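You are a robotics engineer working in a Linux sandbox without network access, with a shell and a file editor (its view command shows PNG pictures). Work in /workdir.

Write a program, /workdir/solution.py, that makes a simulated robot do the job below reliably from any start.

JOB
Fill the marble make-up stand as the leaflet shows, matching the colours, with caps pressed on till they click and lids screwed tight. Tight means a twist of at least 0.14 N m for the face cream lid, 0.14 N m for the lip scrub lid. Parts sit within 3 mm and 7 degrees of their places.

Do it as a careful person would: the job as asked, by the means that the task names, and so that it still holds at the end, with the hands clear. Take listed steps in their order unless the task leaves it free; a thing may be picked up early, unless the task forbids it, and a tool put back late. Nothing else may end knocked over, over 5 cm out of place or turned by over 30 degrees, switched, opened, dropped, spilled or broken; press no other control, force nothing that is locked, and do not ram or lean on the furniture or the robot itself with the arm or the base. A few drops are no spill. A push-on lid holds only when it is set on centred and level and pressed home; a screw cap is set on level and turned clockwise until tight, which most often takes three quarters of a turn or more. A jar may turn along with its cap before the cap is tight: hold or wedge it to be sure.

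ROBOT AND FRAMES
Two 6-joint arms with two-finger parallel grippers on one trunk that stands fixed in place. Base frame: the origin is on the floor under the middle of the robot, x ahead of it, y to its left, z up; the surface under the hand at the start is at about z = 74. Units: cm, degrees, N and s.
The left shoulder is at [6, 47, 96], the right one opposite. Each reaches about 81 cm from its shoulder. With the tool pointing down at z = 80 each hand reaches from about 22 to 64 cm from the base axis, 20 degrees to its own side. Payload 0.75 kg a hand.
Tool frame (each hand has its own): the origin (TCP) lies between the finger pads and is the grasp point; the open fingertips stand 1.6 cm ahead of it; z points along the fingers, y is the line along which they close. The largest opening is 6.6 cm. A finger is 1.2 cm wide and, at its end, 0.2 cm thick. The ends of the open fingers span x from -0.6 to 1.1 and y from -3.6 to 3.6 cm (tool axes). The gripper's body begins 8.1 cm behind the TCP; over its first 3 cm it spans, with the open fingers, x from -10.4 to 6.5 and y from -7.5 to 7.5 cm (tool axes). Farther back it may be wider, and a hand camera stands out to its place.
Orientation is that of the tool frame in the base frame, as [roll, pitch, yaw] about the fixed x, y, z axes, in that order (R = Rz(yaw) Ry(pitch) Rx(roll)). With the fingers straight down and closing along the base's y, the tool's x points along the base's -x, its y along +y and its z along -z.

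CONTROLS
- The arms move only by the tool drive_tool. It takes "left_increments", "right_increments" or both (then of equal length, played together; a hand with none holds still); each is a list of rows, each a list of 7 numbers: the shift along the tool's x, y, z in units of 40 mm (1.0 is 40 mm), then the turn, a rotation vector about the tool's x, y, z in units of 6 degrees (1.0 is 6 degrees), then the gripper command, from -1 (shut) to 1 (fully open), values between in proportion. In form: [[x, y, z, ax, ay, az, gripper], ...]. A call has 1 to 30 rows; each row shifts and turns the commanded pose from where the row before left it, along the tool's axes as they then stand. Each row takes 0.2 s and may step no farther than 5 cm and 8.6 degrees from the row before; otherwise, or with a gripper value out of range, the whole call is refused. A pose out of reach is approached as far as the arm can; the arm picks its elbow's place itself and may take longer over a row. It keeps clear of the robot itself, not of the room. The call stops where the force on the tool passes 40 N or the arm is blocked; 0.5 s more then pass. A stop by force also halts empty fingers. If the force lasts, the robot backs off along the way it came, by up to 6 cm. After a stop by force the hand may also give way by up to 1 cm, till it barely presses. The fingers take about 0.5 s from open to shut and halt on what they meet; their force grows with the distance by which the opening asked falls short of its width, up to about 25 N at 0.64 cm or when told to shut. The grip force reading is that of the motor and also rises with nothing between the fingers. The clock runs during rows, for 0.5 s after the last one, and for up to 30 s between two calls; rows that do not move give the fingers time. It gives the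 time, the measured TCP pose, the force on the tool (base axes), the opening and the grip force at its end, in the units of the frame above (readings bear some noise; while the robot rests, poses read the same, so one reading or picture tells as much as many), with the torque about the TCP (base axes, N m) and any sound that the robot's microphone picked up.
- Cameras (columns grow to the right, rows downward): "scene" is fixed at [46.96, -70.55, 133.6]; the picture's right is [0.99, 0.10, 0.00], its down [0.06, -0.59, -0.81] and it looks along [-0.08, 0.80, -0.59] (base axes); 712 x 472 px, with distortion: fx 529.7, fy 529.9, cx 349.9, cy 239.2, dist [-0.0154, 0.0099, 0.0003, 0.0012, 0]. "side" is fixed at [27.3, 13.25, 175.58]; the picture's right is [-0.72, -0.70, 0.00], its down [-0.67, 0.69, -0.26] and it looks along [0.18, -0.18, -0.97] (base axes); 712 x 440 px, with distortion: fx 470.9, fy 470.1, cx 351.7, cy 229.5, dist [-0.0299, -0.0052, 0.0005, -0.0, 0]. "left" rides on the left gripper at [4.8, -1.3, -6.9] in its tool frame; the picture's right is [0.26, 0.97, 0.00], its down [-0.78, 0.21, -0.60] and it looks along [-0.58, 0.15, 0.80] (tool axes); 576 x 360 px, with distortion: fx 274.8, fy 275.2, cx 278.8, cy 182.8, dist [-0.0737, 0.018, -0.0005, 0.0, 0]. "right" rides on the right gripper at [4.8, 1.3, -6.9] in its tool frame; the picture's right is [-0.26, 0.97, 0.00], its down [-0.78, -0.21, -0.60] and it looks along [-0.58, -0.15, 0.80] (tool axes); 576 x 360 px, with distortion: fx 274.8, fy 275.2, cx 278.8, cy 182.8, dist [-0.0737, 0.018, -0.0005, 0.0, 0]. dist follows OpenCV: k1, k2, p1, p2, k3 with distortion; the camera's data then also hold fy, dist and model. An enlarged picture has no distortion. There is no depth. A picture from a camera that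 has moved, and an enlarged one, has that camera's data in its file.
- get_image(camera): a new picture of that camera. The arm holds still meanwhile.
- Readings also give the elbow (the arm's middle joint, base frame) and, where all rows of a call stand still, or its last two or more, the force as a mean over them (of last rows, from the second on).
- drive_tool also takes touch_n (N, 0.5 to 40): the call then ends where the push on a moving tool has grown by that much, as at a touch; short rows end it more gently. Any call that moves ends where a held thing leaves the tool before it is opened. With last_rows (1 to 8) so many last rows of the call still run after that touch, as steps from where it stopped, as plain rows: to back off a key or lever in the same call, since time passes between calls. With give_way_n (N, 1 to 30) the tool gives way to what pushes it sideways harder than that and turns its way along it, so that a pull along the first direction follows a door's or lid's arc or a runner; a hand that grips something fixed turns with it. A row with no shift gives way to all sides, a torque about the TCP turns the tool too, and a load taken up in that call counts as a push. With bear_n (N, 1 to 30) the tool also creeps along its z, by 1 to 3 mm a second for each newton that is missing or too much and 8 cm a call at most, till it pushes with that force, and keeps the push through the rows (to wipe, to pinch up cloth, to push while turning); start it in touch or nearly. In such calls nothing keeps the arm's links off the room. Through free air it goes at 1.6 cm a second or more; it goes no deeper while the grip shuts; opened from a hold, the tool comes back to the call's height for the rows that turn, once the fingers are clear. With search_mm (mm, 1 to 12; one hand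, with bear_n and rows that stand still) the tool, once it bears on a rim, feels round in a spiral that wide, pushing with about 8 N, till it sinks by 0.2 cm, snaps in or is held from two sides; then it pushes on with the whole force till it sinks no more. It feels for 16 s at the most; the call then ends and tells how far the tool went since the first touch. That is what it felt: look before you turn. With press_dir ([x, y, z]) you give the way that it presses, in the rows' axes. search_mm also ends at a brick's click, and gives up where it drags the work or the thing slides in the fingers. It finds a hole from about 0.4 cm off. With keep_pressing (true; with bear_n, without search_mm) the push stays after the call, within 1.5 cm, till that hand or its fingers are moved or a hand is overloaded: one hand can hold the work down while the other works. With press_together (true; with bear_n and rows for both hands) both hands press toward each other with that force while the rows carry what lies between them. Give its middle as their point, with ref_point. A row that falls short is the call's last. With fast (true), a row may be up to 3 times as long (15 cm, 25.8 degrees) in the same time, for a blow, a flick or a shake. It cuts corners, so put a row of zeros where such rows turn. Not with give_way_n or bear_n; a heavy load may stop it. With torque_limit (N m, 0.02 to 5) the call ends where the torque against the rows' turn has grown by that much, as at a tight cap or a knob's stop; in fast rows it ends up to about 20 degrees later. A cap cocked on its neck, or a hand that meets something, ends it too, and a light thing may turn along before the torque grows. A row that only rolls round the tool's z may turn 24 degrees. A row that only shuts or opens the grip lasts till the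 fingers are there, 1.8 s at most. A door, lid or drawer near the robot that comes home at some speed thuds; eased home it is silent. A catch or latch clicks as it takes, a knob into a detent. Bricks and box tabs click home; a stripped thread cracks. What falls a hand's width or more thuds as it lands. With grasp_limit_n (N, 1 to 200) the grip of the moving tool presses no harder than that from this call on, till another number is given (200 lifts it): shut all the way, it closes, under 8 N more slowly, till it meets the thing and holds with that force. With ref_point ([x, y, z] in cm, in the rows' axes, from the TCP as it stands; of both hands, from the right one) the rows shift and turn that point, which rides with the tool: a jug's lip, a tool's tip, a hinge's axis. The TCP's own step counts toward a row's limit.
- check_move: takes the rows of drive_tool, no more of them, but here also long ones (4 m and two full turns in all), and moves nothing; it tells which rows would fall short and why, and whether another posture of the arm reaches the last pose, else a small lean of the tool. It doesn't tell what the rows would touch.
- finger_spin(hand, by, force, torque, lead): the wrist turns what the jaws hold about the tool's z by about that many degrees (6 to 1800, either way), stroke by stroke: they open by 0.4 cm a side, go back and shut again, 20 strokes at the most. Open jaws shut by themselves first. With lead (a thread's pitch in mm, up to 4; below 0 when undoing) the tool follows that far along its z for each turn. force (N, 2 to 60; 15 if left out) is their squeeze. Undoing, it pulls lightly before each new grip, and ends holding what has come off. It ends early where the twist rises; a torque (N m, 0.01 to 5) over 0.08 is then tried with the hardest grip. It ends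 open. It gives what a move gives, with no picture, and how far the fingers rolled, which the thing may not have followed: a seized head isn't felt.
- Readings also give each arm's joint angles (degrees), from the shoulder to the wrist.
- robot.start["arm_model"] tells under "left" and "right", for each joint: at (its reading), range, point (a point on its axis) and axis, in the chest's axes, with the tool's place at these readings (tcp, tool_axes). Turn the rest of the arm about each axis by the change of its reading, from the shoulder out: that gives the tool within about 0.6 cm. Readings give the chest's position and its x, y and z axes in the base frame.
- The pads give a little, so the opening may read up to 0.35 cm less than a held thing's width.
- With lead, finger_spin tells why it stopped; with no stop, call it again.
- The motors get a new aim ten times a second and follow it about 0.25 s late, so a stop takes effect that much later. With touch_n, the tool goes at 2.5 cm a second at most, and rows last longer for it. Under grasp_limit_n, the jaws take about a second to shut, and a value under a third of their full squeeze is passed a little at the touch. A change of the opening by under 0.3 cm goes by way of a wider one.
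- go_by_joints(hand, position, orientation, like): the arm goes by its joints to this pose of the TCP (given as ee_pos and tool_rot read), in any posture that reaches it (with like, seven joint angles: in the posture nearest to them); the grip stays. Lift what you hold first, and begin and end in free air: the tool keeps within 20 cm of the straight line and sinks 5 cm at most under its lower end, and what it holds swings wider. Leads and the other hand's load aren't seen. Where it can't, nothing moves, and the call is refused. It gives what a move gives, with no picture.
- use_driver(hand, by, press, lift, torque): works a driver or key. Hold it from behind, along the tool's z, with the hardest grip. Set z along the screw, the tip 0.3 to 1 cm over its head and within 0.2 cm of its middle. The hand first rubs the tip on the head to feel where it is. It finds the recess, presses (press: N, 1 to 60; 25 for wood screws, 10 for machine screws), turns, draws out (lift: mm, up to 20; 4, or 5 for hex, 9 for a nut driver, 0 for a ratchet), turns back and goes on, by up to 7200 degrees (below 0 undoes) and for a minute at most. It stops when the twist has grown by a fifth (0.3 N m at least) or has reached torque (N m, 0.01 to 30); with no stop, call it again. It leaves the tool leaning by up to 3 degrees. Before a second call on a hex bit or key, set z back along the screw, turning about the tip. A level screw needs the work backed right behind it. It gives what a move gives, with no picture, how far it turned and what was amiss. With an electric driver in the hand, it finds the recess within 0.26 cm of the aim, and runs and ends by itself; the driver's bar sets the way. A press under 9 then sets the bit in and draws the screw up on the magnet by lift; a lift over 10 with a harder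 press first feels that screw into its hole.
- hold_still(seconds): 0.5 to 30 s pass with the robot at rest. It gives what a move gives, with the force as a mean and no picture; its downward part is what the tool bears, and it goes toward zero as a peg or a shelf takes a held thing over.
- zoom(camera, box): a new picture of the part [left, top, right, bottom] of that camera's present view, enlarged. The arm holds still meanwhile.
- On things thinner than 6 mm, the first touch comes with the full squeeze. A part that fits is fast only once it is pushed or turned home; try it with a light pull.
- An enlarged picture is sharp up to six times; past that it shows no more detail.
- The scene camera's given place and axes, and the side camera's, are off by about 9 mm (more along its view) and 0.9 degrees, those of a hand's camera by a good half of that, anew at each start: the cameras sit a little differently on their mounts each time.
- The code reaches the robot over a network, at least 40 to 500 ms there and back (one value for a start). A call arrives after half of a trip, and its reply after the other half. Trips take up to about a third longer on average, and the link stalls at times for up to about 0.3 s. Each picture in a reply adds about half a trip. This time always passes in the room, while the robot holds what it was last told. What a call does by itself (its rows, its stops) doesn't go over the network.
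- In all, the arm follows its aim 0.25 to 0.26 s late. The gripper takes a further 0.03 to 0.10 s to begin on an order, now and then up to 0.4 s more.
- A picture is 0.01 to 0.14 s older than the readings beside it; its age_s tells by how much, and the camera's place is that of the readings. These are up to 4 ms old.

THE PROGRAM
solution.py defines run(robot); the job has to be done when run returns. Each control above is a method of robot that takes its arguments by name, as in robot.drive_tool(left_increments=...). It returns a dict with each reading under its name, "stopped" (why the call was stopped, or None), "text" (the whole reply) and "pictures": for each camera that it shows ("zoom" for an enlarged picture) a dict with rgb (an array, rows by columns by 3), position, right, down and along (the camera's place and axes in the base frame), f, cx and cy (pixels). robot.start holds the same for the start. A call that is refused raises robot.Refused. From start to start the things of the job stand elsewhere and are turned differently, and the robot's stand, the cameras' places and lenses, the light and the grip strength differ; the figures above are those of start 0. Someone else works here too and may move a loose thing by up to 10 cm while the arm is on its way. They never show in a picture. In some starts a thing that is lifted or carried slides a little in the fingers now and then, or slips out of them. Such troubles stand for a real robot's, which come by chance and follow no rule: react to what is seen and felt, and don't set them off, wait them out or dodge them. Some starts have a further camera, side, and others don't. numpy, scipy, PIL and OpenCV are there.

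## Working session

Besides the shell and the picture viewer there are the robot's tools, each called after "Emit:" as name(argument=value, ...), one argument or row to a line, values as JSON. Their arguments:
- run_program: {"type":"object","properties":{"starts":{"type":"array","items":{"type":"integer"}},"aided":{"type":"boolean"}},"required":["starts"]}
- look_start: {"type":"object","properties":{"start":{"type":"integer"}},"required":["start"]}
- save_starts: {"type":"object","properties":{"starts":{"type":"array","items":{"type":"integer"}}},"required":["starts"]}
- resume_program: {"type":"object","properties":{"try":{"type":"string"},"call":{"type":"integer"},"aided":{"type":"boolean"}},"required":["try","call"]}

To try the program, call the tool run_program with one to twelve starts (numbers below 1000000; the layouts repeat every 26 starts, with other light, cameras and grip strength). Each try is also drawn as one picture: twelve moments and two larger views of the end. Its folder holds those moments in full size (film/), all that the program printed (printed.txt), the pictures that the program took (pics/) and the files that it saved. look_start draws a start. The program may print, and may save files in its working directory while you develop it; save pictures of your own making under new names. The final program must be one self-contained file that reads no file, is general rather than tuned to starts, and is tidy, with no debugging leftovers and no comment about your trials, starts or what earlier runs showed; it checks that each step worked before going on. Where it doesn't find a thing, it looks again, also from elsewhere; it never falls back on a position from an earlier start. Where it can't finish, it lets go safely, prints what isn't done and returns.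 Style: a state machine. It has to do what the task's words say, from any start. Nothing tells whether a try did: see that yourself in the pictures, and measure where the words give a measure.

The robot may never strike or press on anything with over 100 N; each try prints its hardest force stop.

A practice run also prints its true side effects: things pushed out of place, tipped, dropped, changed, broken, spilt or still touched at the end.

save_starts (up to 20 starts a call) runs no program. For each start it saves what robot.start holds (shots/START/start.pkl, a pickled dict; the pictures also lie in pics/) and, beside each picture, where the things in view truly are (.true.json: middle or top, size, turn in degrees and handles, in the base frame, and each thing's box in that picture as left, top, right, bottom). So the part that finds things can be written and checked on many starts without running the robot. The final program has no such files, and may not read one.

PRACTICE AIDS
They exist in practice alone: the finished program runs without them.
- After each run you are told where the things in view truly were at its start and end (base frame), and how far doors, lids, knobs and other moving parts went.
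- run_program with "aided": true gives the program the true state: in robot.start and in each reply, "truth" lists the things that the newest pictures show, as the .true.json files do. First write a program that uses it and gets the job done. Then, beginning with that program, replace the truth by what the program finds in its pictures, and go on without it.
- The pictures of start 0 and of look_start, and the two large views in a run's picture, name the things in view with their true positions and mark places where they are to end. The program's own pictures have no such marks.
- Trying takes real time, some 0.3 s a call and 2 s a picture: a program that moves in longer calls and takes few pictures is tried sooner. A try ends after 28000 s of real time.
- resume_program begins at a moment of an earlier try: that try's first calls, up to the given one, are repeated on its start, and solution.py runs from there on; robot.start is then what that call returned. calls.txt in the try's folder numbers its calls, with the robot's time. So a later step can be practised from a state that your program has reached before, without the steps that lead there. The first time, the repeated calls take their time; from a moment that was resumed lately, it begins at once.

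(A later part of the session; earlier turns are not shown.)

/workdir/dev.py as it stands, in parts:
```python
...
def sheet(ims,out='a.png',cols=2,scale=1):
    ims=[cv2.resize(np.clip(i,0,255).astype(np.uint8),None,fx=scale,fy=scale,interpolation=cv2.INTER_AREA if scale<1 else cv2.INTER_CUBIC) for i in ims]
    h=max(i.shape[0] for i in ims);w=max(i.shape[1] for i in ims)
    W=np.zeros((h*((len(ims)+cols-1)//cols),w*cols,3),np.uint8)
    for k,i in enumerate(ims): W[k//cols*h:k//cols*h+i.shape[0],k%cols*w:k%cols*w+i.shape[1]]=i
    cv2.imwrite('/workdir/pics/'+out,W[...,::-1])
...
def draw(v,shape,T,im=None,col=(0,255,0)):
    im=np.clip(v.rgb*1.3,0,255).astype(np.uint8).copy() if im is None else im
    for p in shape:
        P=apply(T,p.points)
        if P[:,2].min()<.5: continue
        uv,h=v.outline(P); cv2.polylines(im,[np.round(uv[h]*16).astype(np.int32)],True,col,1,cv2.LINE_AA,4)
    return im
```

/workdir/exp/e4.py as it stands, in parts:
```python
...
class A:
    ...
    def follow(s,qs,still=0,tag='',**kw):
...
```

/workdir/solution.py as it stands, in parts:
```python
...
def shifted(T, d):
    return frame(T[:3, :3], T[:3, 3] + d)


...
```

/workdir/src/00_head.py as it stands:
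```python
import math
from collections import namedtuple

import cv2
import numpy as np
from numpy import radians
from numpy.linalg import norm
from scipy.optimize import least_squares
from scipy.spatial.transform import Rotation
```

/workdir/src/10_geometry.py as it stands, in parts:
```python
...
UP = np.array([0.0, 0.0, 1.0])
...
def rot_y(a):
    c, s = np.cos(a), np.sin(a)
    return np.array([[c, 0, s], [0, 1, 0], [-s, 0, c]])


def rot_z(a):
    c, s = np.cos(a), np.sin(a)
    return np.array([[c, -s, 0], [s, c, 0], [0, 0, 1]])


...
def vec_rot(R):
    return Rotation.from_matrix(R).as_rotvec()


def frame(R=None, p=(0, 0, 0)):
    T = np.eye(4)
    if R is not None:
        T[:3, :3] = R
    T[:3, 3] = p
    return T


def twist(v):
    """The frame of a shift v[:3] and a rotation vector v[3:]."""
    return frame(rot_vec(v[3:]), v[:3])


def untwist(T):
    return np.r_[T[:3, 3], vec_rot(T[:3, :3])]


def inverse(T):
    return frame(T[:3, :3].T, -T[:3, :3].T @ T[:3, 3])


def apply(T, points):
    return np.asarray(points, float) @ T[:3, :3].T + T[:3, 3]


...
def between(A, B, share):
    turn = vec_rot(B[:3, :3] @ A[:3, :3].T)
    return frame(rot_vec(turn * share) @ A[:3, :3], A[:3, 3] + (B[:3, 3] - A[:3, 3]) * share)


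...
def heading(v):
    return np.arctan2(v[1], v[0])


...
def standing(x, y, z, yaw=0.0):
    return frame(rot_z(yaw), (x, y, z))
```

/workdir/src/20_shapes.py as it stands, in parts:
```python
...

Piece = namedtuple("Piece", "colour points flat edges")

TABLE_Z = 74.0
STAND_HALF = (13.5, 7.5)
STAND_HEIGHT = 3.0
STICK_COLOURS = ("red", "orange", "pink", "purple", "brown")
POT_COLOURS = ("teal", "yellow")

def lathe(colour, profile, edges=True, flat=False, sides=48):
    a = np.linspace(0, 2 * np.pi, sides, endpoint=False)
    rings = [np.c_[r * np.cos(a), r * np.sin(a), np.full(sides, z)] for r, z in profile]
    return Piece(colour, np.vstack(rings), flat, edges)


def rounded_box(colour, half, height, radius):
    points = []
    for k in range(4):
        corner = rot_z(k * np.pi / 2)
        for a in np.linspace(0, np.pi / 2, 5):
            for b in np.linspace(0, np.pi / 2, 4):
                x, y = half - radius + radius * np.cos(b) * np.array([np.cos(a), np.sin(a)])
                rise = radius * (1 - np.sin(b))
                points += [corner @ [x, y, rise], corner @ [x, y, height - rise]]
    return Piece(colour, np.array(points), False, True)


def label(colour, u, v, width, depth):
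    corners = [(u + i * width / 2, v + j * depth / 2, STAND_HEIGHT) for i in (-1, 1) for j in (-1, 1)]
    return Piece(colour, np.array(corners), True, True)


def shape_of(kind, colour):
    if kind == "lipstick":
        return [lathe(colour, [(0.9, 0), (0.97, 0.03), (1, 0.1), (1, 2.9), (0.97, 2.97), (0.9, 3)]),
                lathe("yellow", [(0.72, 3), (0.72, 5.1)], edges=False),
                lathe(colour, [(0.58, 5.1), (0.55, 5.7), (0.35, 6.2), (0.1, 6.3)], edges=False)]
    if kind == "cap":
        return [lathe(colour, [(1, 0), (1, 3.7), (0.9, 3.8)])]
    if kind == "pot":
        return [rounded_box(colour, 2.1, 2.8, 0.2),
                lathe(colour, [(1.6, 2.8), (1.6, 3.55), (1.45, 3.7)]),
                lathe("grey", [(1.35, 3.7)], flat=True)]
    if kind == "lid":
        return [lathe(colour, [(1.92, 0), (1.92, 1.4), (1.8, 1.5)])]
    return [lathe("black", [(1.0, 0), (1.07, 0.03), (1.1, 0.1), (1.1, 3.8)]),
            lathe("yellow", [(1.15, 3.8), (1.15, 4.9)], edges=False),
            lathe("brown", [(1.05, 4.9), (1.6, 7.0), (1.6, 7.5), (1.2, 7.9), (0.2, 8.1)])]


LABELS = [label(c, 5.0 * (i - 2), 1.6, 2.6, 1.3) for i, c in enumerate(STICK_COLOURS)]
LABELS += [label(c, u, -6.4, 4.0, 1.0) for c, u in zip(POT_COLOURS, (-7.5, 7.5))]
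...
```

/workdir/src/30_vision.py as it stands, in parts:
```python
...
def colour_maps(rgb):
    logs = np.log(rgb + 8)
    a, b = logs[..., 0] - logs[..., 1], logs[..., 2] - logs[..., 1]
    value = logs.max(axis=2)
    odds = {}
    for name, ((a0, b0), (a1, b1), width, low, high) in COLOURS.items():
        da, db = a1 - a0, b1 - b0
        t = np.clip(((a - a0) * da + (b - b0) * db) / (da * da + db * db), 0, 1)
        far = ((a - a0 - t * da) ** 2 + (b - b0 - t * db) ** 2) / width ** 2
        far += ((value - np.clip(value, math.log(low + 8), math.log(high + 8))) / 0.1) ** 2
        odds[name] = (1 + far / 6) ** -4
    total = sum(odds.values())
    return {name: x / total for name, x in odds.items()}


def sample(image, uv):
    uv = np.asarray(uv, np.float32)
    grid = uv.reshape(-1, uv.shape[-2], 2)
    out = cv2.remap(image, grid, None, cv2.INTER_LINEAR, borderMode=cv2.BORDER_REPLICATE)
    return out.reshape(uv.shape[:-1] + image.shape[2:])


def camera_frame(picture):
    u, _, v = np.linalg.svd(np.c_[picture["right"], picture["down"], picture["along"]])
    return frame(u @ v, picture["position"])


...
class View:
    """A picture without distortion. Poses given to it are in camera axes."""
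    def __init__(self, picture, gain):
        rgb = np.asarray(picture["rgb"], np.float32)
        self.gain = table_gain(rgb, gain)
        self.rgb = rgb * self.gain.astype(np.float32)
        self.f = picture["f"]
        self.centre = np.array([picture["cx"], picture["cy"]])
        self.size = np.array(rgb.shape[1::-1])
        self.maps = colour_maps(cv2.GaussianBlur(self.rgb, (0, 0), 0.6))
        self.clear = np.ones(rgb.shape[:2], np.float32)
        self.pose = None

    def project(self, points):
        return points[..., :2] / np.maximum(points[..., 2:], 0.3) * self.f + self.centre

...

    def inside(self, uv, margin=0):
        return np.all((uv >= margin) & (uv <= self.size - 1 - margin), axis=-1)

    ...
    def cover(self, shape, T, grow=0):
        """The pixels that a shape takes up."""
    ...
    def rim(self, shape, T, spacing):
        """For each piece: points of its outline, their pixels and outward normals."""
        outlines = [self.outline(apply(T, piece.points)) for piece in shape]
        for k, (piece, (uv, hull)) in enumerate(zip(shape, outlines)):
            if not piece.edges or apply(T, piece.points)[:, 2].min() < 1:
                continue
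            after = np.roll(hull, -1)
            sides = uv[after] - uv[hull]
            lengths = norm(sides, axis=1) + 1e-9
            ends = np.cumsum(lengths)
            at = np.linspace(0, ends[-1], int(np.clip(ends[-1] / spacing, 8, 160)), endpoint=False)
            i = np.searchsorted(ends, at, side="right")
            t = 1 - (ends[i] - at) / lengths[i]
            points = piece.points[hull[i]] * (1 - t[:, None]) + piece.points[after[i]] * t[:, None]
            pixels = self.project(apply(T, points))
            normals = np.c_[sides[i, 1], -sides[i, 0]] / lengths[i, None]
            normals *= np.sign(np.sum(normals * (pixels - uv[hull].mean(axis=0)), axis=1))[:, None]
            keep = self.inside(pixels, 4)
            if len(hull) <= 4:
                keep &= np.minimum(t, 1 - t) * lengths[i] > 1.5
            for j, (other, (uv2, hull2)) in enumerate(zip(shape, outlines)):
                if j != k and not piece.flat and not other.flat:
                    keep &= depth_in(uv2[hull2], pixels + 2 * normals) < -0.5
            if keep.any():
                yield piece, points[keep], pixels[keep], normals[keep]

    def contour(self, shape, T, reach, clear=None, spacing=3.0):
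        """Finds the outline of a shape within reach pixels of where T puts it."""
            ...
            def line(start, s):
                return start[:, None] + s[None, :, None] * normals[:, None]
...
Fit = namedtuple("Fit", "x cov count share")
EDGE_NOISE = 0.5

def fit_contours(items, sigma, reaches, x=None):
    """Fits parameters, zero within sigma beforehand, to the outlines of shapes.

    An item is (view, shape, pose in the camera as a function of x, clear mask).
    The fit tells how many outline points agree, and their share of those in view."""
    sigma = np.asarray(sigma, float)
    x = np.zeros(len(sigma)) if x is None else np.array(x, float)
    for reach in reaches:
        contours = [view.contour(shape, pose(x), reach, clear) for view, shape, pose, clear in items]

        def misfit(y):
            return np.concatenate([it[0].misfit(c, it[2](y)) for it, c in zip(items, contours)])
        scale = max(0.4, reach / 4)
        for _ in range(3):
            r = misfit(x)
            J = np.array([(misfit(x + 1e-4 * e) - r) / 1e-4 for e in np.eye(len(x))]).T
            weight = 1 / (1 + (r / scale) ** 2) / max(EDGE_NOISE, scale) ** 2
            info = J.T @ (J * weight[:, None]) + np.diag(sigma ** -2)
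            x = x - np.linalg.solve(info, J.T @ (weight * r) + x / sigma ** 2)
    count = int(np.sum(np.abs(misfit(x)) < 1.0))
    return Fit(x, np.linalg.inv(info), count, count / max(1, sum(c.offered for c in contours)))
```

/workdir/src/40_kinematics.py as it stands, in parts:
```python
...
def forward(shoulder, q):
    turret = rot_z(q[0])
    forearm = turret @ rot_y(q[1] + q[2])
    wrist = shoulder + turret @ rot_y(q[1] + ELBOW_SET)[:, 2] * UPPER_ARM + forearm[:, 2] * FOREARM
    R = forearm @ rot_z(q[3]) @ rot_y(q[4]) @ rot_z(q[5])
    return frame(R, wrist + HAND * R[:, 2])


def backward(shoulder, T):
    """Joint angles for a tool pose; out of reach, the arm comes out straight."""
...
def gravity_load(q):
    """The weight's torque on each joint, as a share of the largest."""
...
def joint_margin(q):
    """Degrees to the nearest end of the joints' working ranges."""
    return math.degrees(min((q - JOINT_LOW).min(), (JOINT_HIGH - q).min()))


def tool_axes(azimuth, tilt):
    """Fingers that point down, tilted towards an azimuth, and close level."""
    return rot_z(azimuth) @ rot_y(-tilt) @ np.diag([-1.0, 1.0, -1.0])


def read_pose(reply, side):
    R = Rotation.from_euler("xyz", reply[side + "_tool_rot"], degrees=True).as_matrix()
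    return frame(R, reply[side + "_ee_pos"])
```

```bash
cd /workdir; python3 - <<'E'
import re
s=open('src/30_vision.py').read()
s=s.replace("""    return {name: x / total for name, x in odds.items()}
""","""    return {name: (x / total).astype(np.float16) for name, x in odds.items()}
""")
s=s.replace("""    out = cv2.remap(image, grid,""","""    out = cv2.remap(image.astype(np.float32, copy=False), grid,""")
open('/tmp/x','w').write(s)
s=open('src/20_shapes.py').read()
s+='''

# A finger's sections: z, the span of x, and the span of y beyond half the opening.
FINGER = [(1.46, -0.105, 0.88, 0.0, 0.17), (-3.0, -1.72, 1.77, 0.45, 2.15), (-6.0, -3.0, 3.0, 0.7, 3.4),
          (-8.1, -3.0, 3.0, 0.7, 3.4)]


def finger_shape(opening):
    pieces = []
    for side in (1, -1):
        rings = [[(x, side * (opening / 2 + y), z) for x in (x0, x1) for y in (y0, y1)]
                 for z, x0, x1, y0, y1 in FINGER]
        pieces.append(Piece("black", np.array(rings[0] + rings[1]), False, True))
        pieces.append(Piece("black", np.array(rings[1] + rings[2]), False, False))
    return pieces
'''
open('src/20_shapes.py','w').write(s)
E
cat > src/50_arm.py <<'E'


# ---------------------------------------------------------------------- arms

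# What the readings may be off by: the joints' zeros, their sag under the arm's
# weight, the shoulder's place and the hand camera's seat.
ERROR_SIGMA = np.r_[[0.03] * 6, [0.007] * 4, [0.1] * 3, [0.5] * 3, [0.01] * 3]
# How far the command must lead a joint before friction lets it follow.
PLAY = radians([0.22, 0.65, 0.08, 0, 0, 0])
WIDEST = 6.6
WHOLE_PICTURE = (0, 0, 576, 360)
SIGHT = rot_y(radians(-16)) @ UP


class Arm:
    """An arm: its readings, where its hand truly is, and how to move it."""

    def __init__(self, robot, side):
        self.robot, self.side = robot, side
        self.sign = 1 if side == "left" else -1
        self.shoulder = np.add(robot.start["chest position"], robot.start["arm_model"][side]["point"][1])
        self.seat = inverse(read_pose(robot.start, side)) @ camera_frame(robot.start["pictures"][side])
        self.errors = np.zeros(len(ERROR_SIGMA))
        self.base = np.eye(4)
        self.gain = np.ones(3)
        self.lag = np.zeros(6)
        self.grip = WIDEST
        self.sounds = ""
        self.read(robot.start)

    def read(self, reply):
        self.reply = reply
        self.q = backward(self.shoulder, read_pose(reply, self.side))
        self.opening = reply[self.side + "_opening"]

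    def pose_at(self, q, errors=None):
        e = self.errors if errors is None else errors
        return self.base @ forward(self.shoulder + e[10:13], q + e[:6] + np.r_[0, e[6:10], 0] * gravity_load(q))

    def mount(self, errors=None):
        return self.seat @ twist((self.errors if errors is None else errors)[13:19])

    def joints_for(self, T):
        e = self.errors
        q = backward(self.shoulder + e[10:13], inverse(self.base) @ T) - e[:6]
        return q - np.r_[0, e[6:10], 0] * gravity_load(q)

    def margin(self, T):
        return joint_margin(self.joints_for(T))

    @property
    def pose(self):
        return self.pose_at(self.q)

    def bearing(self, point):
        return heading(point - self.shoulder)

    def gaze(self, target, swing, tilt, distance, roll=0.0):
        """The tool pose that shows a point clear of the fingers. Angles in degrees."""
        azimuth = self.bearing(target) + self.sign * radians(swing)
        R = tool_axes(azimuth, radians(tilt)) @ rot_z(self.sign * radians(roll))
        return frame(R, target - R @ (SIGHT * distance + self.seat[:3, 3]))

    def look(self, box=WHOLE_PICTURE):
        picture = self.robot.zoom(camera=self.side, box=[float(b) for b in box])["pictures"]["zoom"]
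        view = View(picture, self.gain)
        self.gain = view.gain
        view.q, view.opening = self.q, self.opening
        self.register(view)
        return view

    def register(self, view):
        """Gives a view of this hand's camera its place, and masks the fingers out."""
        view.tool = self.pose_at(view.q)
        view.pose = view.tool @ self.mount()
        fingers = view.cover(finger_shape(view.opening), inverse(self.mount()), grow=int(view.f / 90))
        view.clear = 1 - fingers.astype(np.float32)

    def drive(self, path, still=0, **options):
        """Leads the arm through joint readings; tells why it stopped, if it did."""
        before, lag = self.q, self.lag
        T = forward(self.shoulder, before + lag)
        grip = float(np.clip(2 * self.grip / WIDEST - 1, -1, 1))
        rows = []
        for q in path:
            lag = np.where(np.abs(q - before) > 1e-4, np.sign(q - before) * PLAY, lag)
            before, aim = q, forward(self.shoulder, q + lag)
            step = untwist(inverse(T) @ aim)
            rows.append([*map(float, step[:3] / 4), *map(float, np.degrees(step[3:]) / 6), grip])
            T = aim
        rows += [[0.0] * 6 + [grip]] * still
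        for i in range(0, len(rows), 30):
            self.read(self.robot.drive_tool(**{self.side + "_increments": rows[i:i + 30]}, **options))
            self.sounds += str(self.reply.get("sound", ""))
            if self.reply["stopped"]:
                break
        self.lag = np.clip(before + lag - self.q, -PLAY, PLAY)
        return self.reply["stopped"]

    def travel(self, T):
        """Moves by the joints, on a way that doesn't sag below its ends."""
        start, goal = self.pose, self.joints_for(T)
        turn = np.degrees(np.abs(goal - self.q).max())
        count = int(max(norm(T[:3, 3] - start[:3, 3]) / 2.2, turn / 2.6)) + 2
        path = []
        for share in (1 - np.cos(np.linspace(0, np.pi, count + 1)[1:])) / 2:
            P = self.pose_at(self.q + share * (goal - self.q))
            P[2, 3] = max(P[2, 3], start[2, 3] + share * (T[2, 3] - start[2, 3]))
            path.append(self.joints_for(P))
        return self.drive(path)

    def slide(self, T, step=1.0, **options):
        """Moves in a straight line."""
        start = self.pose
        move = untwist(inverse(start) @ T)
        count = int(max(norm(move[:3]) / step, np.degrees(norm(move[3:])) / 4)) + 1
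        path = [self.joints_for(between(start, T, (i + 1) / count)) for i in range(count)]
        return self.drive(path, **options)

    def nudge(self, T, point):
        """One step that brings a point of the hand to its place in the pose T.

        The shoulder has much play, so it isn't turned back for a trifle."""
        def miss(q):
            P = self.pose_at(q)
            return np.r_[(apply(P, point) - apply(T, point)) / [0.02, 0.02, 0.05],
                         vec_rot(P[:3, :3] @ T[:3, :3].T) / radians(0.5)]
        r = miss(self.q)
        J = np.array([(miss(self.q + 1e-4 * e) - r) / 1e-4 for e in np.eye(6)]).T
        step = np.linalg.lstsq(J, -r, rcond=None)[0]
        if step[1] * self.lag[1] < 0 and abs(step[1]) < radians(0.6):
            step = np.insert(np.linalg.lstsq(np.delete(J, 1, axis=1), -r, rcond=None)[0], 1, 0)
        count = int(np.degrees(np.abs(step).max()) / 2) + 2
        return self.drive([self.q + step * (i + 1) / count for i in range(count)])

    def offset(self, T, point):
        return apply(self.pose, point) - apply(T, point)

    def settle(self, T, point, across=0.06, upright=0.12, tries=12):
        """Nudges until a point of the hand is at its place in the pose T."""
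        for _ in range(tries):
            d = self.offset(T, point)
            if norm(d[:2]) < across and abs(d[2]) < upright:
                return True
            if self.nudge(T, point):
                break
        return False

    def open_to(self, width, **options):
        self.grip = width
        self.drive([], still=4, **options)
E
cat > an15.py <<'E'
from dev import *
class R: pass
r=R();r.start=pickle.load(open('shots/0/start.pkl','rb'))
import itertools
ALL=np.vstack([l.points for l in LABELS]+[np.array([(u,7.5,3) for u in(-12,-6,0,6,12)])])
def info_for(a,S,T):
    q=a.joints_for(T)
    if joint_margin(q)<4 or T[2,3]<88 or T[0,3]>58 or T[0,3]<28: return None
    def px(x):
        P=apply(inverse(a.pose_at(q,x[:19])@a.mount(x[:19]))@S@standing(x[19],x[20],0,x[21]),ALL);return P[:,:2]/P[:,2:]*253+[278,181]
    p=px(np.zeros(22));ok=(p[:,0]>8)&(p[:,0]<568)&(p[:,1]>8)&(p[:,1]<(145 if True else 0)-np.clip((200-p[:,0]*a.sign-(0 if a.sign>0 else 560))*.25,0,35))
    if ok.sum()<14: return None
    J=np.array([((px(1e-5*e)-p)[ok]/1e-5).ravel() for e in np.eye(22)]).T/.25
    return J.T@J
cands=list(itertools.product((-40,-20,0,20,40,60),(-15,0,15,30,45),(15,20,27,35),(-30,0,30),(-5,0,5)))
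tot={}
for side in('left','right'):
    a=Arm(r,side);S=standing(55,5.5,74,radians(-98));tot[side]=[]
    I=[info_for(a,S,a.gaze(apply(S,[-c[4]*a.sign,-1,3]),*c[:4])) for c in cands]
    tests=[]
    for p in [apply(S,[u,v,5]) for u,v in((-10*a.sign,4),(0,4),(-7.5*a.sign,-3))]*3+[np.array([x,y*a.sign,77]) for x,y in((38,5),(40,25),(62,25),(52,35))]:
        for t in range(0,60,5):
            T=frame(tool_axes(a.bearing(p),radians(t)),p)
            if a.margin(T)>1: break
        q=a.joints_for(T);f=lambda x:(inverse(S@standing(x[19],x[20],0,x[21]))@a.pose_at(q,x[:19]))[:3,3]
        tests.append(np.array([(f(1e-5*e)-f(0*e))/1e-5 for e in np.eye(22)]).T)
    sig=np.r_[ERROR_SIGMA,3,3,.2];sig[13:19]=[.03]*3+[.003]*3;H=np.diag(sig**-2.)
    A=np.vstack(tests);A=A.T@A/len(tests)
    for k in range(12):
        b=min((np.sum(np.linalg.inv(H+i)*A),n) for n,i in enumerate(I) if i is not None and n not in tot[side]);H=H+I[b[1]];tot[side].append(b[1])
        print(side,cands[b[1]],(np.sqrt(b[0])*10).round(2))
    C=np.linalg.inv(H);print([np.sqrt(np.diag(t@C@t.T)).round(3)*10 for t in tests[6:]])
E
time python3 an15.py
```

```text
left (0, 15, 20, 30, 5) 3.59
left (-40, 45, 35, -30, 5) 1.04
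left (60, 15, 20, 30, 0) 0.66
left (40, 45, 27, 30, 5) 0.45
left (20, 45, 27, 0, -5) 0.34
left (60, 15, 20, -30, 5) 0.26
left (-20, 45, 27, -30, 5) 0.22
left (-40, 45, 27, -30, -5) 0.19
left (-20, 30, 35, 0, 5) 0.18
left (60, 15, 35, 30, 0) 0.17
left (0, 15, 20, 0, -5) 0.16
left (60, 45, 27, 30, 5) 0.15
[array([0.05, 0.05, 0.12]), array([0.05, 0.05, 0.12]), array([0.04, 0.04, 0.12]), array([0.06, 0.05, 0.12]), array([0.08, 0.1 , 0.15]), array([0.06, 0.07, 0.12]), array([0.06, 0.1 , 0.13])]
right (0, 30, 27, 0, -5) 4.13
right (-40, 45, 35, -30, 5) 1.16
right (20, 15, 20, -30, 5) 0.7
right (40, 45, 27, 0, 5) 0.48
right (60, 45, 27, 30, 5) 0.36
right (-20, 45, 27, -30, -5) 0.28
right (20, 45, 27, 30, 5) 0.24
right (-40, 45, 27, 30, -5) 0.22
right (20, 45, 35, 30, 5) 0.2
right (20, 45, 27, -30, -5) 0.19
right (-20, 45, 27, -30, 5) 0.18
right (-20, 15, 20, -30, 5) 0.17
[array([0.05, 0.05, 0.13]), array([0.06, 0.04, 0.11]), array([0.05, 0.04, 0.14]), array([0.09, 0.05, 0.15]), array([0.11, 0.13, 0.17]), array([0.06, 0.1 , 0.14]), array([0.06, 0.14, 0.16])]
real	0m5.706s
user	0m5.456s
sys	0m0.197s
```

```bash
cd /workdir; python3 - <<'E'
s=open('src/30_vision.py').read()
s=s.replace("""            if not piece.edges or apply(T, piece.points)[:, 2].min() < 1:
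                continue""","""            if piece.edges_above == NO_EDGES or apply(T, piece.points)[:, 2].min() < 1:
                continue""")
s=s.replace("keep = self.inside(pixels, 4)\n","keep = self.inside(pixels, 4) & (points[:, 2] > piece.edges_above)\n")
s=s.replace("self.pose = None\n","self.pose = self.tool = self.q = self.opening = None\n")
s=s.replace('''    def inside(self, uv''','''    def on_level(self, uv, z):
        """Where the rays through pixels meet a level plane, and the area of a pixel there."""
        rays = self.rays(uv) @ self.pose[:3, :3].T
        fall = np.maximum(-rays[:, 2], 1e-3)
        depth = (self.pose[2, 3] - z) / fall
        return self.pose[:3, 3] + rays * depth[:, None], (depth / self.f) ** 2 / fall

    def blobs(self, colour, least=8):
        """The middles and the sizes of the patches of a colour."""
        mask = (self.maps[colour] > 0.6) & (self.clear > 0.5)
        _, _, stats, middles = cv2.connectedComponentsWithStats(mask.astype(np.uint8), connectivity=4)
        keep = np.flatnonzero(stats[1:, cv2.CC_STAT_AREA] >= least) + 1
        return middles[keep], stats[keep, cv2.CC_STAT_AREA]

    def inside(self, uv''')
a=s.index("def fit_contours")
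s=s[:a]+'''def fit_contours(items, spread, reaches, mean=None, start=None):
    """Fits parameters to the outlines of shapes; spread is their sigma or covariance beforehand.

    An item is (view, shape, pose in the camera as a function of the parameters, clear mask).
    The fit tells how many outline points agree, and their share of those in view."""
    spread = np.asarray(spread, float)
    prior = np.linalg.inv(spread) if spread.ndim == 2 else np.diag(spread ** -2)
    mean = np.zeros(len(prior)) if mean is None else mean
    x = mean if start is None else start
    for reach in reaches:
        contours = [view.contour(shape, pose(x), reach, clear) for view, shape, pose, clear in items]

        def misfit(y):
            return np.concatenate([it[0].misfit(c, it[2](y)) for it, c in zip(items, contours)])
        scale = max(0.4, reach / 4)
        for _ in range(3):
            r = misfit(x)
            J = np.array([(misfit(x + 1e-4 * e) - r) / 1e-4 for e in np.eye(len(x))]).T
            weight = 1 / (1 + (r / scale) ** 2) / max(EDGE_NOISE, scale) ** 2
            info = J.T @ (J * weight[:, None]) + prior
            x = x - np.linalg.solve(info, J.T @ (weight * r) + prior @ (x - mean))
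    count = int(np.sum(np.abs(misfit(x)) < max(1.0, reaches[-1] / 2)))
    return Fit(x, np.linalg.inv(info), count, count / max(1, sum(c.offered for c in contours)))
'''
open('src/30_vision.py','w').write(s)
s=open('src/20_shapes.py').read()
s=s.replace('"colour points flat edges")','"colour points flat edges_above")\nALL_EDGES, NO_EDGES = -math.inf, math.inf')
s=s.replace("edges=True, flat","edges_above=ALL_EDGES, flat").replace("np.vstack(rings), flat, edges)","np.vstack(rings), flat, edges_above)")
s=s.replace("np.array(points), False, True)","np.array(points), False, ALL_EDGES)").replace("np.array(corners), True, True)","np.array(corners), True, ALL_EDGES)")
s=s.replace("edges=False","NO_EDGES").replace("rings[1]), False, True)","rings[1]), False, -2.7)").replace("rings[2]), False, False)","rings[2]), False, NO_EDGES)")
a=s.index("LABELS = [");b=s.index("# A finger's")
s=s[:a]+'''# The stand's places from left to right, seen from the robot: the lipsticks'
# holes and the pots' pockets, each with a coloured label in front of it.
Place = namedtuple("Place", "kind spot label_spot label_size colours")
PLACES = [Place("lipstick", (u, 4.0), (u, 1.6), (2.6, 1.3), STICK_COLOURS) for u in (-10, -5, 0, 5, 10)]
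PLACES += [Place("pot", (u, -3.2), (u, -6.4), (4.0, 1.0), POT_COLOURS) for u in (-7.5, 7.5)]
BRUSH_SPOT = (0.0, -3.2)


def stand_shape(colours):
    corners = [(i * STAND_HALF[0], j * STAND_HALF[1], z) for i in (-1, 1) for j in (-1, 1) for z in (0, STAND_HEIGHT)]
    labels = [label(c, *place.label_spot, *place.label_size) for c, place in zip(colours, PLACES)]
    return labels + [Piece("grey", np.array(corners), False, STAND_HEIGHT - 0.01)]


'''+s[b:]
open('src/20_shapes.py','w').write(s)
s=open('src/00_head.py').read().replace("import math\n","import itertools\nimport math\n")
open('src/00_head.py','w').write(s)
E
cat > src/55_stand.py <<'E'


# ----------------------------------------------------------------- the stand

# Ways to look at the stand for measuring an arm: swing, tilt, distance, roll,
# and how far to the arm's own side of the stand's middle it aims.
MEASURING_VIEWS = [(20, 15, 22, -30, 0), (0, 15, 20, 30, 5), (-20, 30, 35, 0, 5), (-40, 45, 30, -30, 5),
                   (-20, 45, 27, 30, -5), (20, 45, 27, 0, -5), (40, 45, 27, 30, 5), (60, 15, 20, -30, 5),
                   (60, 15, 30, 30, 0), (20, 30, 22, 0, 0)]


def match_labels(view, allowed):
    """Picks the stand's labels out of the coloured patches: {place: (colour, pixel)} and the stand's pose."""
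    colours, pixels, spots = [], [], []
    for colour in STICK_COLOURS + POT_COLOURS:
        middles, sizes = view.blobs(colour)
        points, areas = view.on_level(middles, TABLE_Z + STAND_HEIGHT)
        for middle, point, area in zip(middles, points, sizes * areas):
            if 1.2 < area < 7:
                colours.append(colour)
                pixels.append(middle)
                spots.append(complex(*point[:2]))
    spots = np.array(spots)
    model = np.array([complex(*place.label_spot) for place in PLACES])
    barred = np.array([[0 if c in choice else 99 for c in colours] for choice in allowed])
    best = (0, {}, None)
    for i, j in itertools.combinations(range(len(PLACES)), 2):
        for a, b in itertools.product(np.flatnonzero(barred[i] == 0), np.flatnonzero(barred[j] == 0)):
            factor = (spots[b] - spots[a]) / (model[j] - model[i])
            if not 0.8 < abs(factor) < 1.25:
                continue
            origin = spots[a] - factor * model[i]
            gaps = np.abs((origin + factor * model)[:, None] - spots) + barred
            found = {k: (colours[n], pixels[n]) for k, n in enumerate(gaps.argmin(axis=1)) if gaps[k, n] < 1.3}
            score = len({c for c, _ in found.values()}) - np.minimum(gaps.min(axis=1), 1.3).mean() / 2
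            if score > best[0]:
                best = (score, found, standing(origin.real, origin.imag, TABLE_Z, np.angle(factor)))
    return best[1:]


class Gauge:
    """Finds an arm's errors from what its camera sees of its fingers and of the stand."""

    SIGMA = np.r_[ERROR_SIGMA, 3.0, 3.0, 0.2]

    def __init__(self, arm):
        self.arm = arm
        self.x, self.cov = np.zeros(len(self.SIGMA)), np.diag(self.SIGMA ** 2)
        self.items, self.views = [], []
        self.guess = self.shape = None

    def stand(self, x):
        return self.guess @ standing(x[-3], x[-2], 0, x[-1])

    def seen_from(self, view):
        return lambda x: inverse(self.arm.pose_at(view.q, x) @ self.arm.mount(x)) @ self.stand(x)

    def adopt(self, fit, items):
        self.x, self.cov = fit.x, 4 * fit.cov
        self.items += items
        self.arm.errors = fit.x[:len(ERROR_SIGMA)]

    def add_fingers(self, views):
        items = [(v, finger_shape(v.opening), lambda x: inverse(self.arm.mount(x)), np.ones_like(v.clear))
                 for v in views]
        fit = fit_contours(items, self.SIGMA, (32, 20, 12, 6, 3, 2))
        if fit.share < 0.5:
            return False
        self.adopt(fit, items)
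        self.cov = np.diag(self.SIGMA ** 2)
        self.cov[13:19, 13:19] = 4 * fit.cov[13:19, 13:19]
        return True

    def add_first(self, view, found, guess, colours):
        self.guess, self.shape = guess, stand_shape(colours)
        points = np.array([(*PLACES[k].label_spot, STAND_HEIGHT) for k in found])
        pixels = np.array([pixel for _, pixel in found.values()])
        pose, firm = self.seen_from(view), np.linalg.cholesky(np.linalg.inv(self.cov)).T

        def miss(x):
            return np.r_[(view.project(apply(pose(x), points)) - pixels).ravel(), firm @ (x - self.x)]
        return self.add(view, (5, 3, 2), least_squares(miss, self.x, loss="soft_l1").x)

    def add(self, view, reaches=(16, 9, 5, 3, 2), start=None):
        item = (view, self.shape, self.seen_from(view), view.clear)
        fit = fit_contours([item], self.cov, reaches, self.x, start)
        if fit.count < 40 or fit.share < 0.5:
            return False
        self.adopt(fit, [item])
        self.views.append(view)
        if len(self.views) in (3, 6):
            self.refit()
        return True

    def refit(self):
        self.adopt(fit_contours(self.items, self.SIGMA, (3, 2), start=self.x), [])
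E
cat > exp/e5.py <<'E'
import pickle,time
np.set_printoptions(precision=2,suppress=True,linewidth=170)
def park(a): a.travel(frame(tool_axes(a.sign*.4,0),[26,a.sign*55,102]))
def tp(T,name):
    t=[t for t in T if t['name']==name][0];return standing(t['centre'][0],t['centre'][1],t['foot_top_z'][0],radians(t['yaw']))
def setup(robot,log,each=None):
    arms=[Arm(robot,h) for h in('left','right')];TR=robot.start['truth'];S=tp(TR,'marble make-up stand')
    for a in arms: park(a)
    for a in arms:
        g=Gauge(a);t0=time.process_time()
        a.travel(a.gaze(np.array([52,3.,77]),25,12,38));a.open_to(2.2);v1=a.look();a.open_to(6.6);v=a.look()
        print(a.side,'fingers',g.add_fingers([v1,v]),a.errors[13:16],np.degrees(a.errors[16:19]));a.register(v)
        found,guess=match_labels(v,[p.colours for p in PLACES]);print({k:c for k,(c,_) in found.items()})
        print(g.add_first(v,found,guess,STICK_COLOURS+POT_COLOURS),end=' ')
        for sw,ti,d,ro,u in MEASURING_VIEWS:
            T=a.gaze(apply(g.stand(g.x),[-u*a.sign,-1,3]),sw,ti,d,ro)
            if a.margin(T)<2: print('skip',end=' ');continue
            a.travel(T);print(g.add(a.look()),end=' ')
        g.refit();print('\n ',np.degrees(a.errors[:10]),a.errors[10:16],np.degrees(a.errors[16:]),'cpu',time.process_time()-t0)
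        print(' rms',[round(float(np.median(np.abs(it[0].misfit(it[0].contour(it[1],it[2](g.x),2,it[3]),it[2](g.x))))),2) for it in g.items])
        a.base=S@inverse(g.stand(g.x));print(' base',untwist(a.base))
        for v in g.views: a.register(v);keep(log,a,v,'stand')
        if each: each(a)
        park(a)
    return arms,S,TR
def keep(log,a,v,tag):
    log.append(dict(tag=tag,side=a.side,pic=dict(rgb=np.clip(v.rgb/v.gain,0,255).round().astype(np.uint8),f=v.f,cx=v.centre[0],cy=v.centre[1]),gain=v.gain,pose=v.pose,tool=v.tool,opening=v.opening,mount=a.mount(),truth=a.reply.get('truth')))
def boxat(a,p,rad):
    X=apply(inverse(a.pose@a.mount()),p);u=X[:2]/X[2]*262+[279,183];w=262*rad/X[2]
    u=np.clip(u,[w*1.6,w],[576-w*1.6,360-w]);return [u[0]-1.6*w,u[1]-w,u[0]+1.6*w,u[1]+w]
E
cat > exp/e5b.py <<'E'
def run(robot):
    log=[];TR=robot.start['truth']
    def each(a):
        for x,y,sw in ((40,22,10),(55,25,10),(68,22,10),(55,42,0),(38,0,30)):
            for ti in (0,10,20,30):
                T=a.gaze(np.array([x,y*a.sign,75.]),sw,ti,33)
                if a.margin(T)>3: break
            a.travel(T);keep(log,a,a.look(),'survey')
        for t in TR:
            p=np.array(t['centre'])
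            if 'stand' in t['name'] or p[1]*a.sign<0 or any(c in t['name'] for c in('orange','purple')): continue
            for ti in (25,35,45):
                T=a.gaze(p,0,ti,26)
                if a.margin(T)>3 and T[2,3]>85: break
            else: continue
            a.travel(shifted(a.pose,[0,0,3]));a.travel(shifted(T,[0,0,3]));a.travel(T);keep(log,a,a.look(boxat(a,p,t['size'][2]/2+1.8)),t['name'])
    arms,S,TR=setup(robot,log,each)
    pickle.dump((log,TR),open('log.pkl','wb'))
E
cat src/*.py exp/e5.py exp/e5b.py > solution.py; python3 -c "import solution"
```

```text
(no output)
```

Emit:
run_program(
  starts=[1,8],
  aided=true,
)

```text
start 1: the program ran to its end; ended at 266 s after 120 calls; force stops 0; side effects: none; picture: runs/008_start1/film.png
truly, at the start (base frame, cm): marble make-up stand middle [53.4, 6.4, 75.5], turned -96.0 degrees; red lipstick middle [50.3, 24.2, 77.2], turned -84.0 degrees; orange lipstick middle [36.5, 36.0, 77.2], turned -80.0 degrees; pink lipstick middle [46.5, 26.6, 77.2], turned -94.0 degrees; purple lipstick middle [55.5, 27.8, 77.2], turned -111.0 degrees; brown lipstick middle [36.0, 30.4, 77.2], turned -90.0 degrees; face cream pot middle [59.5, -18.3, 75.8], turned -85.0 degrees; lip scrub pot middle [61.2, 27.6, 75.8], turned -71.0 degrees; powder brush middle [65.3, -16.4, 78.1], turned -78.0 degrees; red lipstick cap middle [54.7, -22.4, 75.9], turned -97.0 degrees; orange lipstick cap middle [41.4, -15.6, 75.9], turned -62.0 degrees; pink lipstick cap middle [36.4, -17.2, 75.9], turned -85.0 degrees; purple lipstick cap middle [42.1, -22.3, 75.9], turned -70.0 degrees; brown lipstick cap middle [48.4, -15.7, 75.9], turned -84.0 degrees; face cream lid middle [61.6, 40.0, 74.7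], turned -87.0 degrees; lip scrub lid middle [57.8, -30.6, 74.7], turned -89.0 degrees
truly, at the end (base frame, cm): marble make-up stand middle [53.4, 6.4, 75.5], turned -96.0 degrees; red lipstick middle [50.3, 24.2, 77.2], turned -84.0 degrees; orange lipstick middle [36.5, 36.0, 77.2], turned -80.0 degrees; pink lipstick middle [46.5, 26.6, 77.2], turned -94.0 degrees; purple lipstick middle [55.5, 27.8, 77.2], turned -111.0 degrees; brown lipstick middle [36.0, 30.4, 77.2], turned -90.0 degrees; face cream pot middle [59.5, -18.3, 75.8], turned -85.0 degrees; lip scrub pot middle [61.2, 27.6, 75.8], turned -71.0 degrees; powder brush middle [65.3, -16.4, 78.1], turned -78.0 degrees; red lipstick cap middle [54.7, -22.4, 75.9], turned -97.0 degrees; orange lipstick cap middle [41.4, -15.6, 75.9], turned -62.0 degrees; pink lipstick cap middle [36.4, -17.2, 75.9], turned -85.0 degrees; purple lipstick cap middle [42.1, -22.3, 75.9], turned -70.0 degrees; brown lipstick cap middle [48.4, -15.7, 75.9], turned -84.0 degrees; face cream lid middle [61.6, 40.0, 74.7], turned -87.0 degrees; lip scrub lid middle [57.8, -30.6, 74.7], turned -89.0 degrees
left fingers True [-0.09 -0.04 -1.89] [ 0.44  0.19 -0.44]
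{0: 'red', 1: 'orange', 2: 'pink', 3: 'purple', 4: 'brown', 5: 'teal', 6: 'yellow'}
True True True True True True True True True True True 
  [ 0.13  0.19 -0.18 -0.02 -0.64 -1.93  0.06  0.07 -0.07 -0.06] [-0.    0.    0.08 -0.1  -0.06 -1.82] [ 0.42  0.27 -0.42] cpu 5.149898698
 rms [0.13, 0.21, 0.14, 0.27, 0.21, 0.16, 0.13, 0.13, 0.2, 0.18, 0.22, 0.15, 0.16]
 base [-0.3   0.15  0.    0.    0.   -0.01]
right fingers True [-0.45 -0.28 -0.71] [-0.14  0.4   0.05]
{1: 'orange', 2: 'pink', 3: 'purple', 4: 'brown', 5: 'teal', 6: 'yellow'}
True skip True True True True True True skip skip True 
  [-0.98 -0.56  0.86  3.75  1.35 -3.55  0.18 -0.29  0.13 -0.05] [ 0.   -0.    0.02 -0.47 -0.3  -0.7 ] [-0.25  0.54  0.07] cpu 3.902015607
 rms [0.14, 0.13, 0.14, 0.38, 0.21, 0.23, 0.32, 0.18, 0.16, 0.19]
 base [ 0.87 -0.25  0.    0.    0.   -0.  ]

start 8: the program ran to its end; ended at 286 s after 118 calls; force stops 0; side effects: none; picture: runs/008_start8/film.png
truly, at the start (base frame, cm): marble make-up stand middle [56.1, 5.9, 75.5], turned -101.0 degrees; red lipstick middle [39.8, 21.2, 77.2], turned -106.0 degrees; orange lipstick middle [48.1, 35.4, 77.2], turned -76.0 degrees; pink lipstick middle [39.7, 16.7, 77.2], turned -91.0 degrees; purple lipstick middle [43.2, 26.1, 77.2], turned -114.0 degrees; brown lipstick middle [54.8, 35.6, 77.2], turned -100.0 degrees; face cream pot middle [59.4, -19.0, 75.8], turned -73.0 degrees; lip scrub pot middle [61.1, 29.1, 75.8], turned -118.0 degrees; powder brush middle [67.6, -17.3, 78.1], turned -55.0 degrees; red lipstick cap middle [43.1, -8.6, 75.9], turned -122.0 degrees; orange lipstick cap middle [43.5, -14.1, 75.9], turned -61.0 degrees; pink lipstick cap middle [42.4, -26.3, 75.9], turned -115.0 degrees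; purple lipstick cap middle [52.6, -22.0, 75.9], turned -91.0 degrees; brown lipstick cap middle [59.5, -12.7, 75.9], turned -115.0 degrees; face cream lid middle [67.5, 34.1, 74.7], turned -91.0 degrees; lip scrub lid middle [62.9, -28.6, 74.7], turned -78.0 degrees
truly, at the end (base frame, cm): marble make-up stand middle [56.1, 5.9, 75.5], turned -101.0 degrees; red lipstick middle [39.8, 21.2, 77.2], turned -106.0 degrees; orange lipstick middle [48.1, 35.4, 77.2], turned -76.0 degrees; pink lipstick middle [39.7, 16.7, 77.2], turned -91.0 degrees; purple lipstick middle [43.2, 26.1, 77.2], turned -114.0 degrees; brown lipstick middle [54.8, 35.6, 77.2], turned -100.0 degrees; face cream pot middle [59.4, -19.0, 75.8], turned -73.0 degrees; lip scrub pot middle [61.1, 29.1, 75.8], turned -118.0 degrees; powder brush middle [67.6, -17.3, 78.1], turned -55.0 degrees; red lipstick cap middle [43.1, -8.6, 75.9], turned -122.0 degrees; orange lipstick cap middle [43.5, -14.1, 75.9], turned -61.0 degrees; pink lipstick cap middle [42.4, -26.3, 75.9], turned -115.0 degrees; purple lipstick cap middle [52.6, -22.0, 75.9], turned -91.0 degrees; brown lipstick cap middle [59.5, -12.7, 75.9], turned -115.0 degrees; face cream lid middle [67.5, 34.1, 74.7], turned -91.0 degrees; lip scrub lid middle [62.9, -28.6, 74.7], turned -78.0 degrees
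left fingers True [0.66 0.12 0.73] [-0.11  0.1  -0.53]
{0: 'red', 1: 'orange', 2: 'pink', 3: 'purple', 4: 'brown', 5: 'teal', 6: 'yellow'}
True True False True True True True True True True True 
  [ 0.6   0.73 -0.72 -0.89 -0.67  4.31 -0.1   0.11 -0.09 -0.2 ] [-0.    0.    0.14  0.69  0.11  0.75] [-0.15 -0.1  -0.54] cpu 5.333346061
 rms [0.22, 0.17, 0.12, 0.17, 0.19, 0.15, 0.29, 0.2, 0.1, 0.4, 0.18, 0.23]
 base [-0.54 -0.18  0.    0.    0.   -0.  ]
right fingers True [-0.04 -0.04 -0.17] [-0.02 -0.1  -0.02]
{1: 'orange', 2: 'pink', 3: 'purple', 4: 'brown', 5: 'teal', 6: 'yellow'}
True skip skip True True True True True skip skip True 
  [ 0.22 -0.63 -0.02 -0.3   0.05  2.29  0.26 -0.47  0.19  0.32] [-0.   -0.   -0.38 -0.06 -0.02 -0.16] [ 0.15  0.05 -0.03] cpu 3.6676123499999997
 rms [0.2, 0.16, 0.18, 0.23, 0.29, 0.27, 0.18, 0.23, 0.28]
 base [ 0.03 -0.32  0.    0.    0.    0.01]
```

```bash
cd /workdir; cat >> dev.py <<'E'
def load_views(run,tag=None):
    log,TR=pickle.load(open(f'/workdir/runs/{run}/log.pkl','rb'))[:2];out=[]
    for e in log:
        if tag and not tag(e['tag']): continue
        v=View(e['pic'],e['gain']);v.pose,v.tool,v.opening,v.tag,v.side,v.truth=e['pose'],e['tool'],e['opening'],e['tag'],e['side'],e['truth']
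        v.clear=1-v.cover(finger_shape(v.opening),inverse(e['mount']),grow=int(v.f/90)).astype(np.float32);out.append(v)
    return out,TR
def tp(T,name):
    t=[t for t in T if t['name']==name][0];return standing(t['centre'][0],t['centre'][1],t['foot_top_z'][0],radians(t['yaw']))
def kc(name):
    w=name.split()
    if 'brush' in name: return 'brush','black'
    if w[-1] in('pot','lid'): return w[-1],'teal' if w[0]=='face' else 'yellow'
    return w[-1],w[0]
E
cat > an16.py <<'E'
from dev import *
ims=[]
for run in ('008_start1','008_start8'):
    V,TR=load_views(run,lambda t:t not in('stand','survey'))
    for v in V:
        T=tp(TR,v.tag);sh=shape_of(*kc(v.tag));pose=lambda x:inverse(v.pose)@shifted(T,x[:3])@standing(0,0,0,x[3])
        f=fit_contours([(v,sh,pose,v.clear)],[.5,.5,.3,.05],(25,12,6,3,2));print(v.tag,(f.x[:3]*10).round(1),f.count,round(f.share,2),v.f)
        if run[-1]=='1': ims.append(draw(v,sh,pose(f.x))[::-1,100:-100][:,::-1])
sheet(ims,cols=4,scale=1.1)
E
python3 an16.py
```

```text
red lipstick [0.2 1.  1.6] 28 0.29 961.3
pink lipstick [1.4 0.4 1. ] 83 0.86 953.7
brown lipstick [-0.9  2.   4.9] 33 0.35 953.7
lip scrub pot [ 3.6 -1.2 -3.8] 133 0.44 1264.2
face cream lid [-0.3  0.3  2.3] 73 0.46 1874.6
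face cream pot [ 1.9  1.2 -0.9] 140 0.46 1231.4
powder brush [0.6 0.4 0.8] 89 0.53 755.6
red lipstick cap [0.3 0.6 1.1] 78 0.49 1216.3
pink lipstick cap [1.  0.1 0.7] 145 0.91 1220.4
brown lipstick cap [1.2 1.  0.3] 76 0.48 1196.3
lip scrub lid [-2.1 -0.2  4.2] 67 0.42 1737.4
red lipstick [-1.5 -0.6  4.6] 33 0.35 849.0
pink lipstick [ 1.2 -1.8  1.3] 77 0.82 832.9
brown lipstick [-2.5  0.1  4.6] 33 0.35 829.7
lip scrub pot [ 0.8 -0.  -1.1] 162 0.55 1137.7
face cream lid [-2.3  1.5  2.6] 54 0.38 1628.4
face cream pot [4.  1.9 0.4] 147 0.48 1206.9
powder brush [3.  3.4 1.8] 86 0.52 738.7
red lipstick cap [ 2.5 -1.6 -0.1] 73 0.46 1191.1
pink lipstick cap [ 4.4 -0.9 -0.2] 157 0.98 1193.7
brown lipstick cap [2.5 1.1 0.8] 76 0.48 1175.7
lip scrub lid [1.8 1.6 4.3] 69 0.43 1731.8
```

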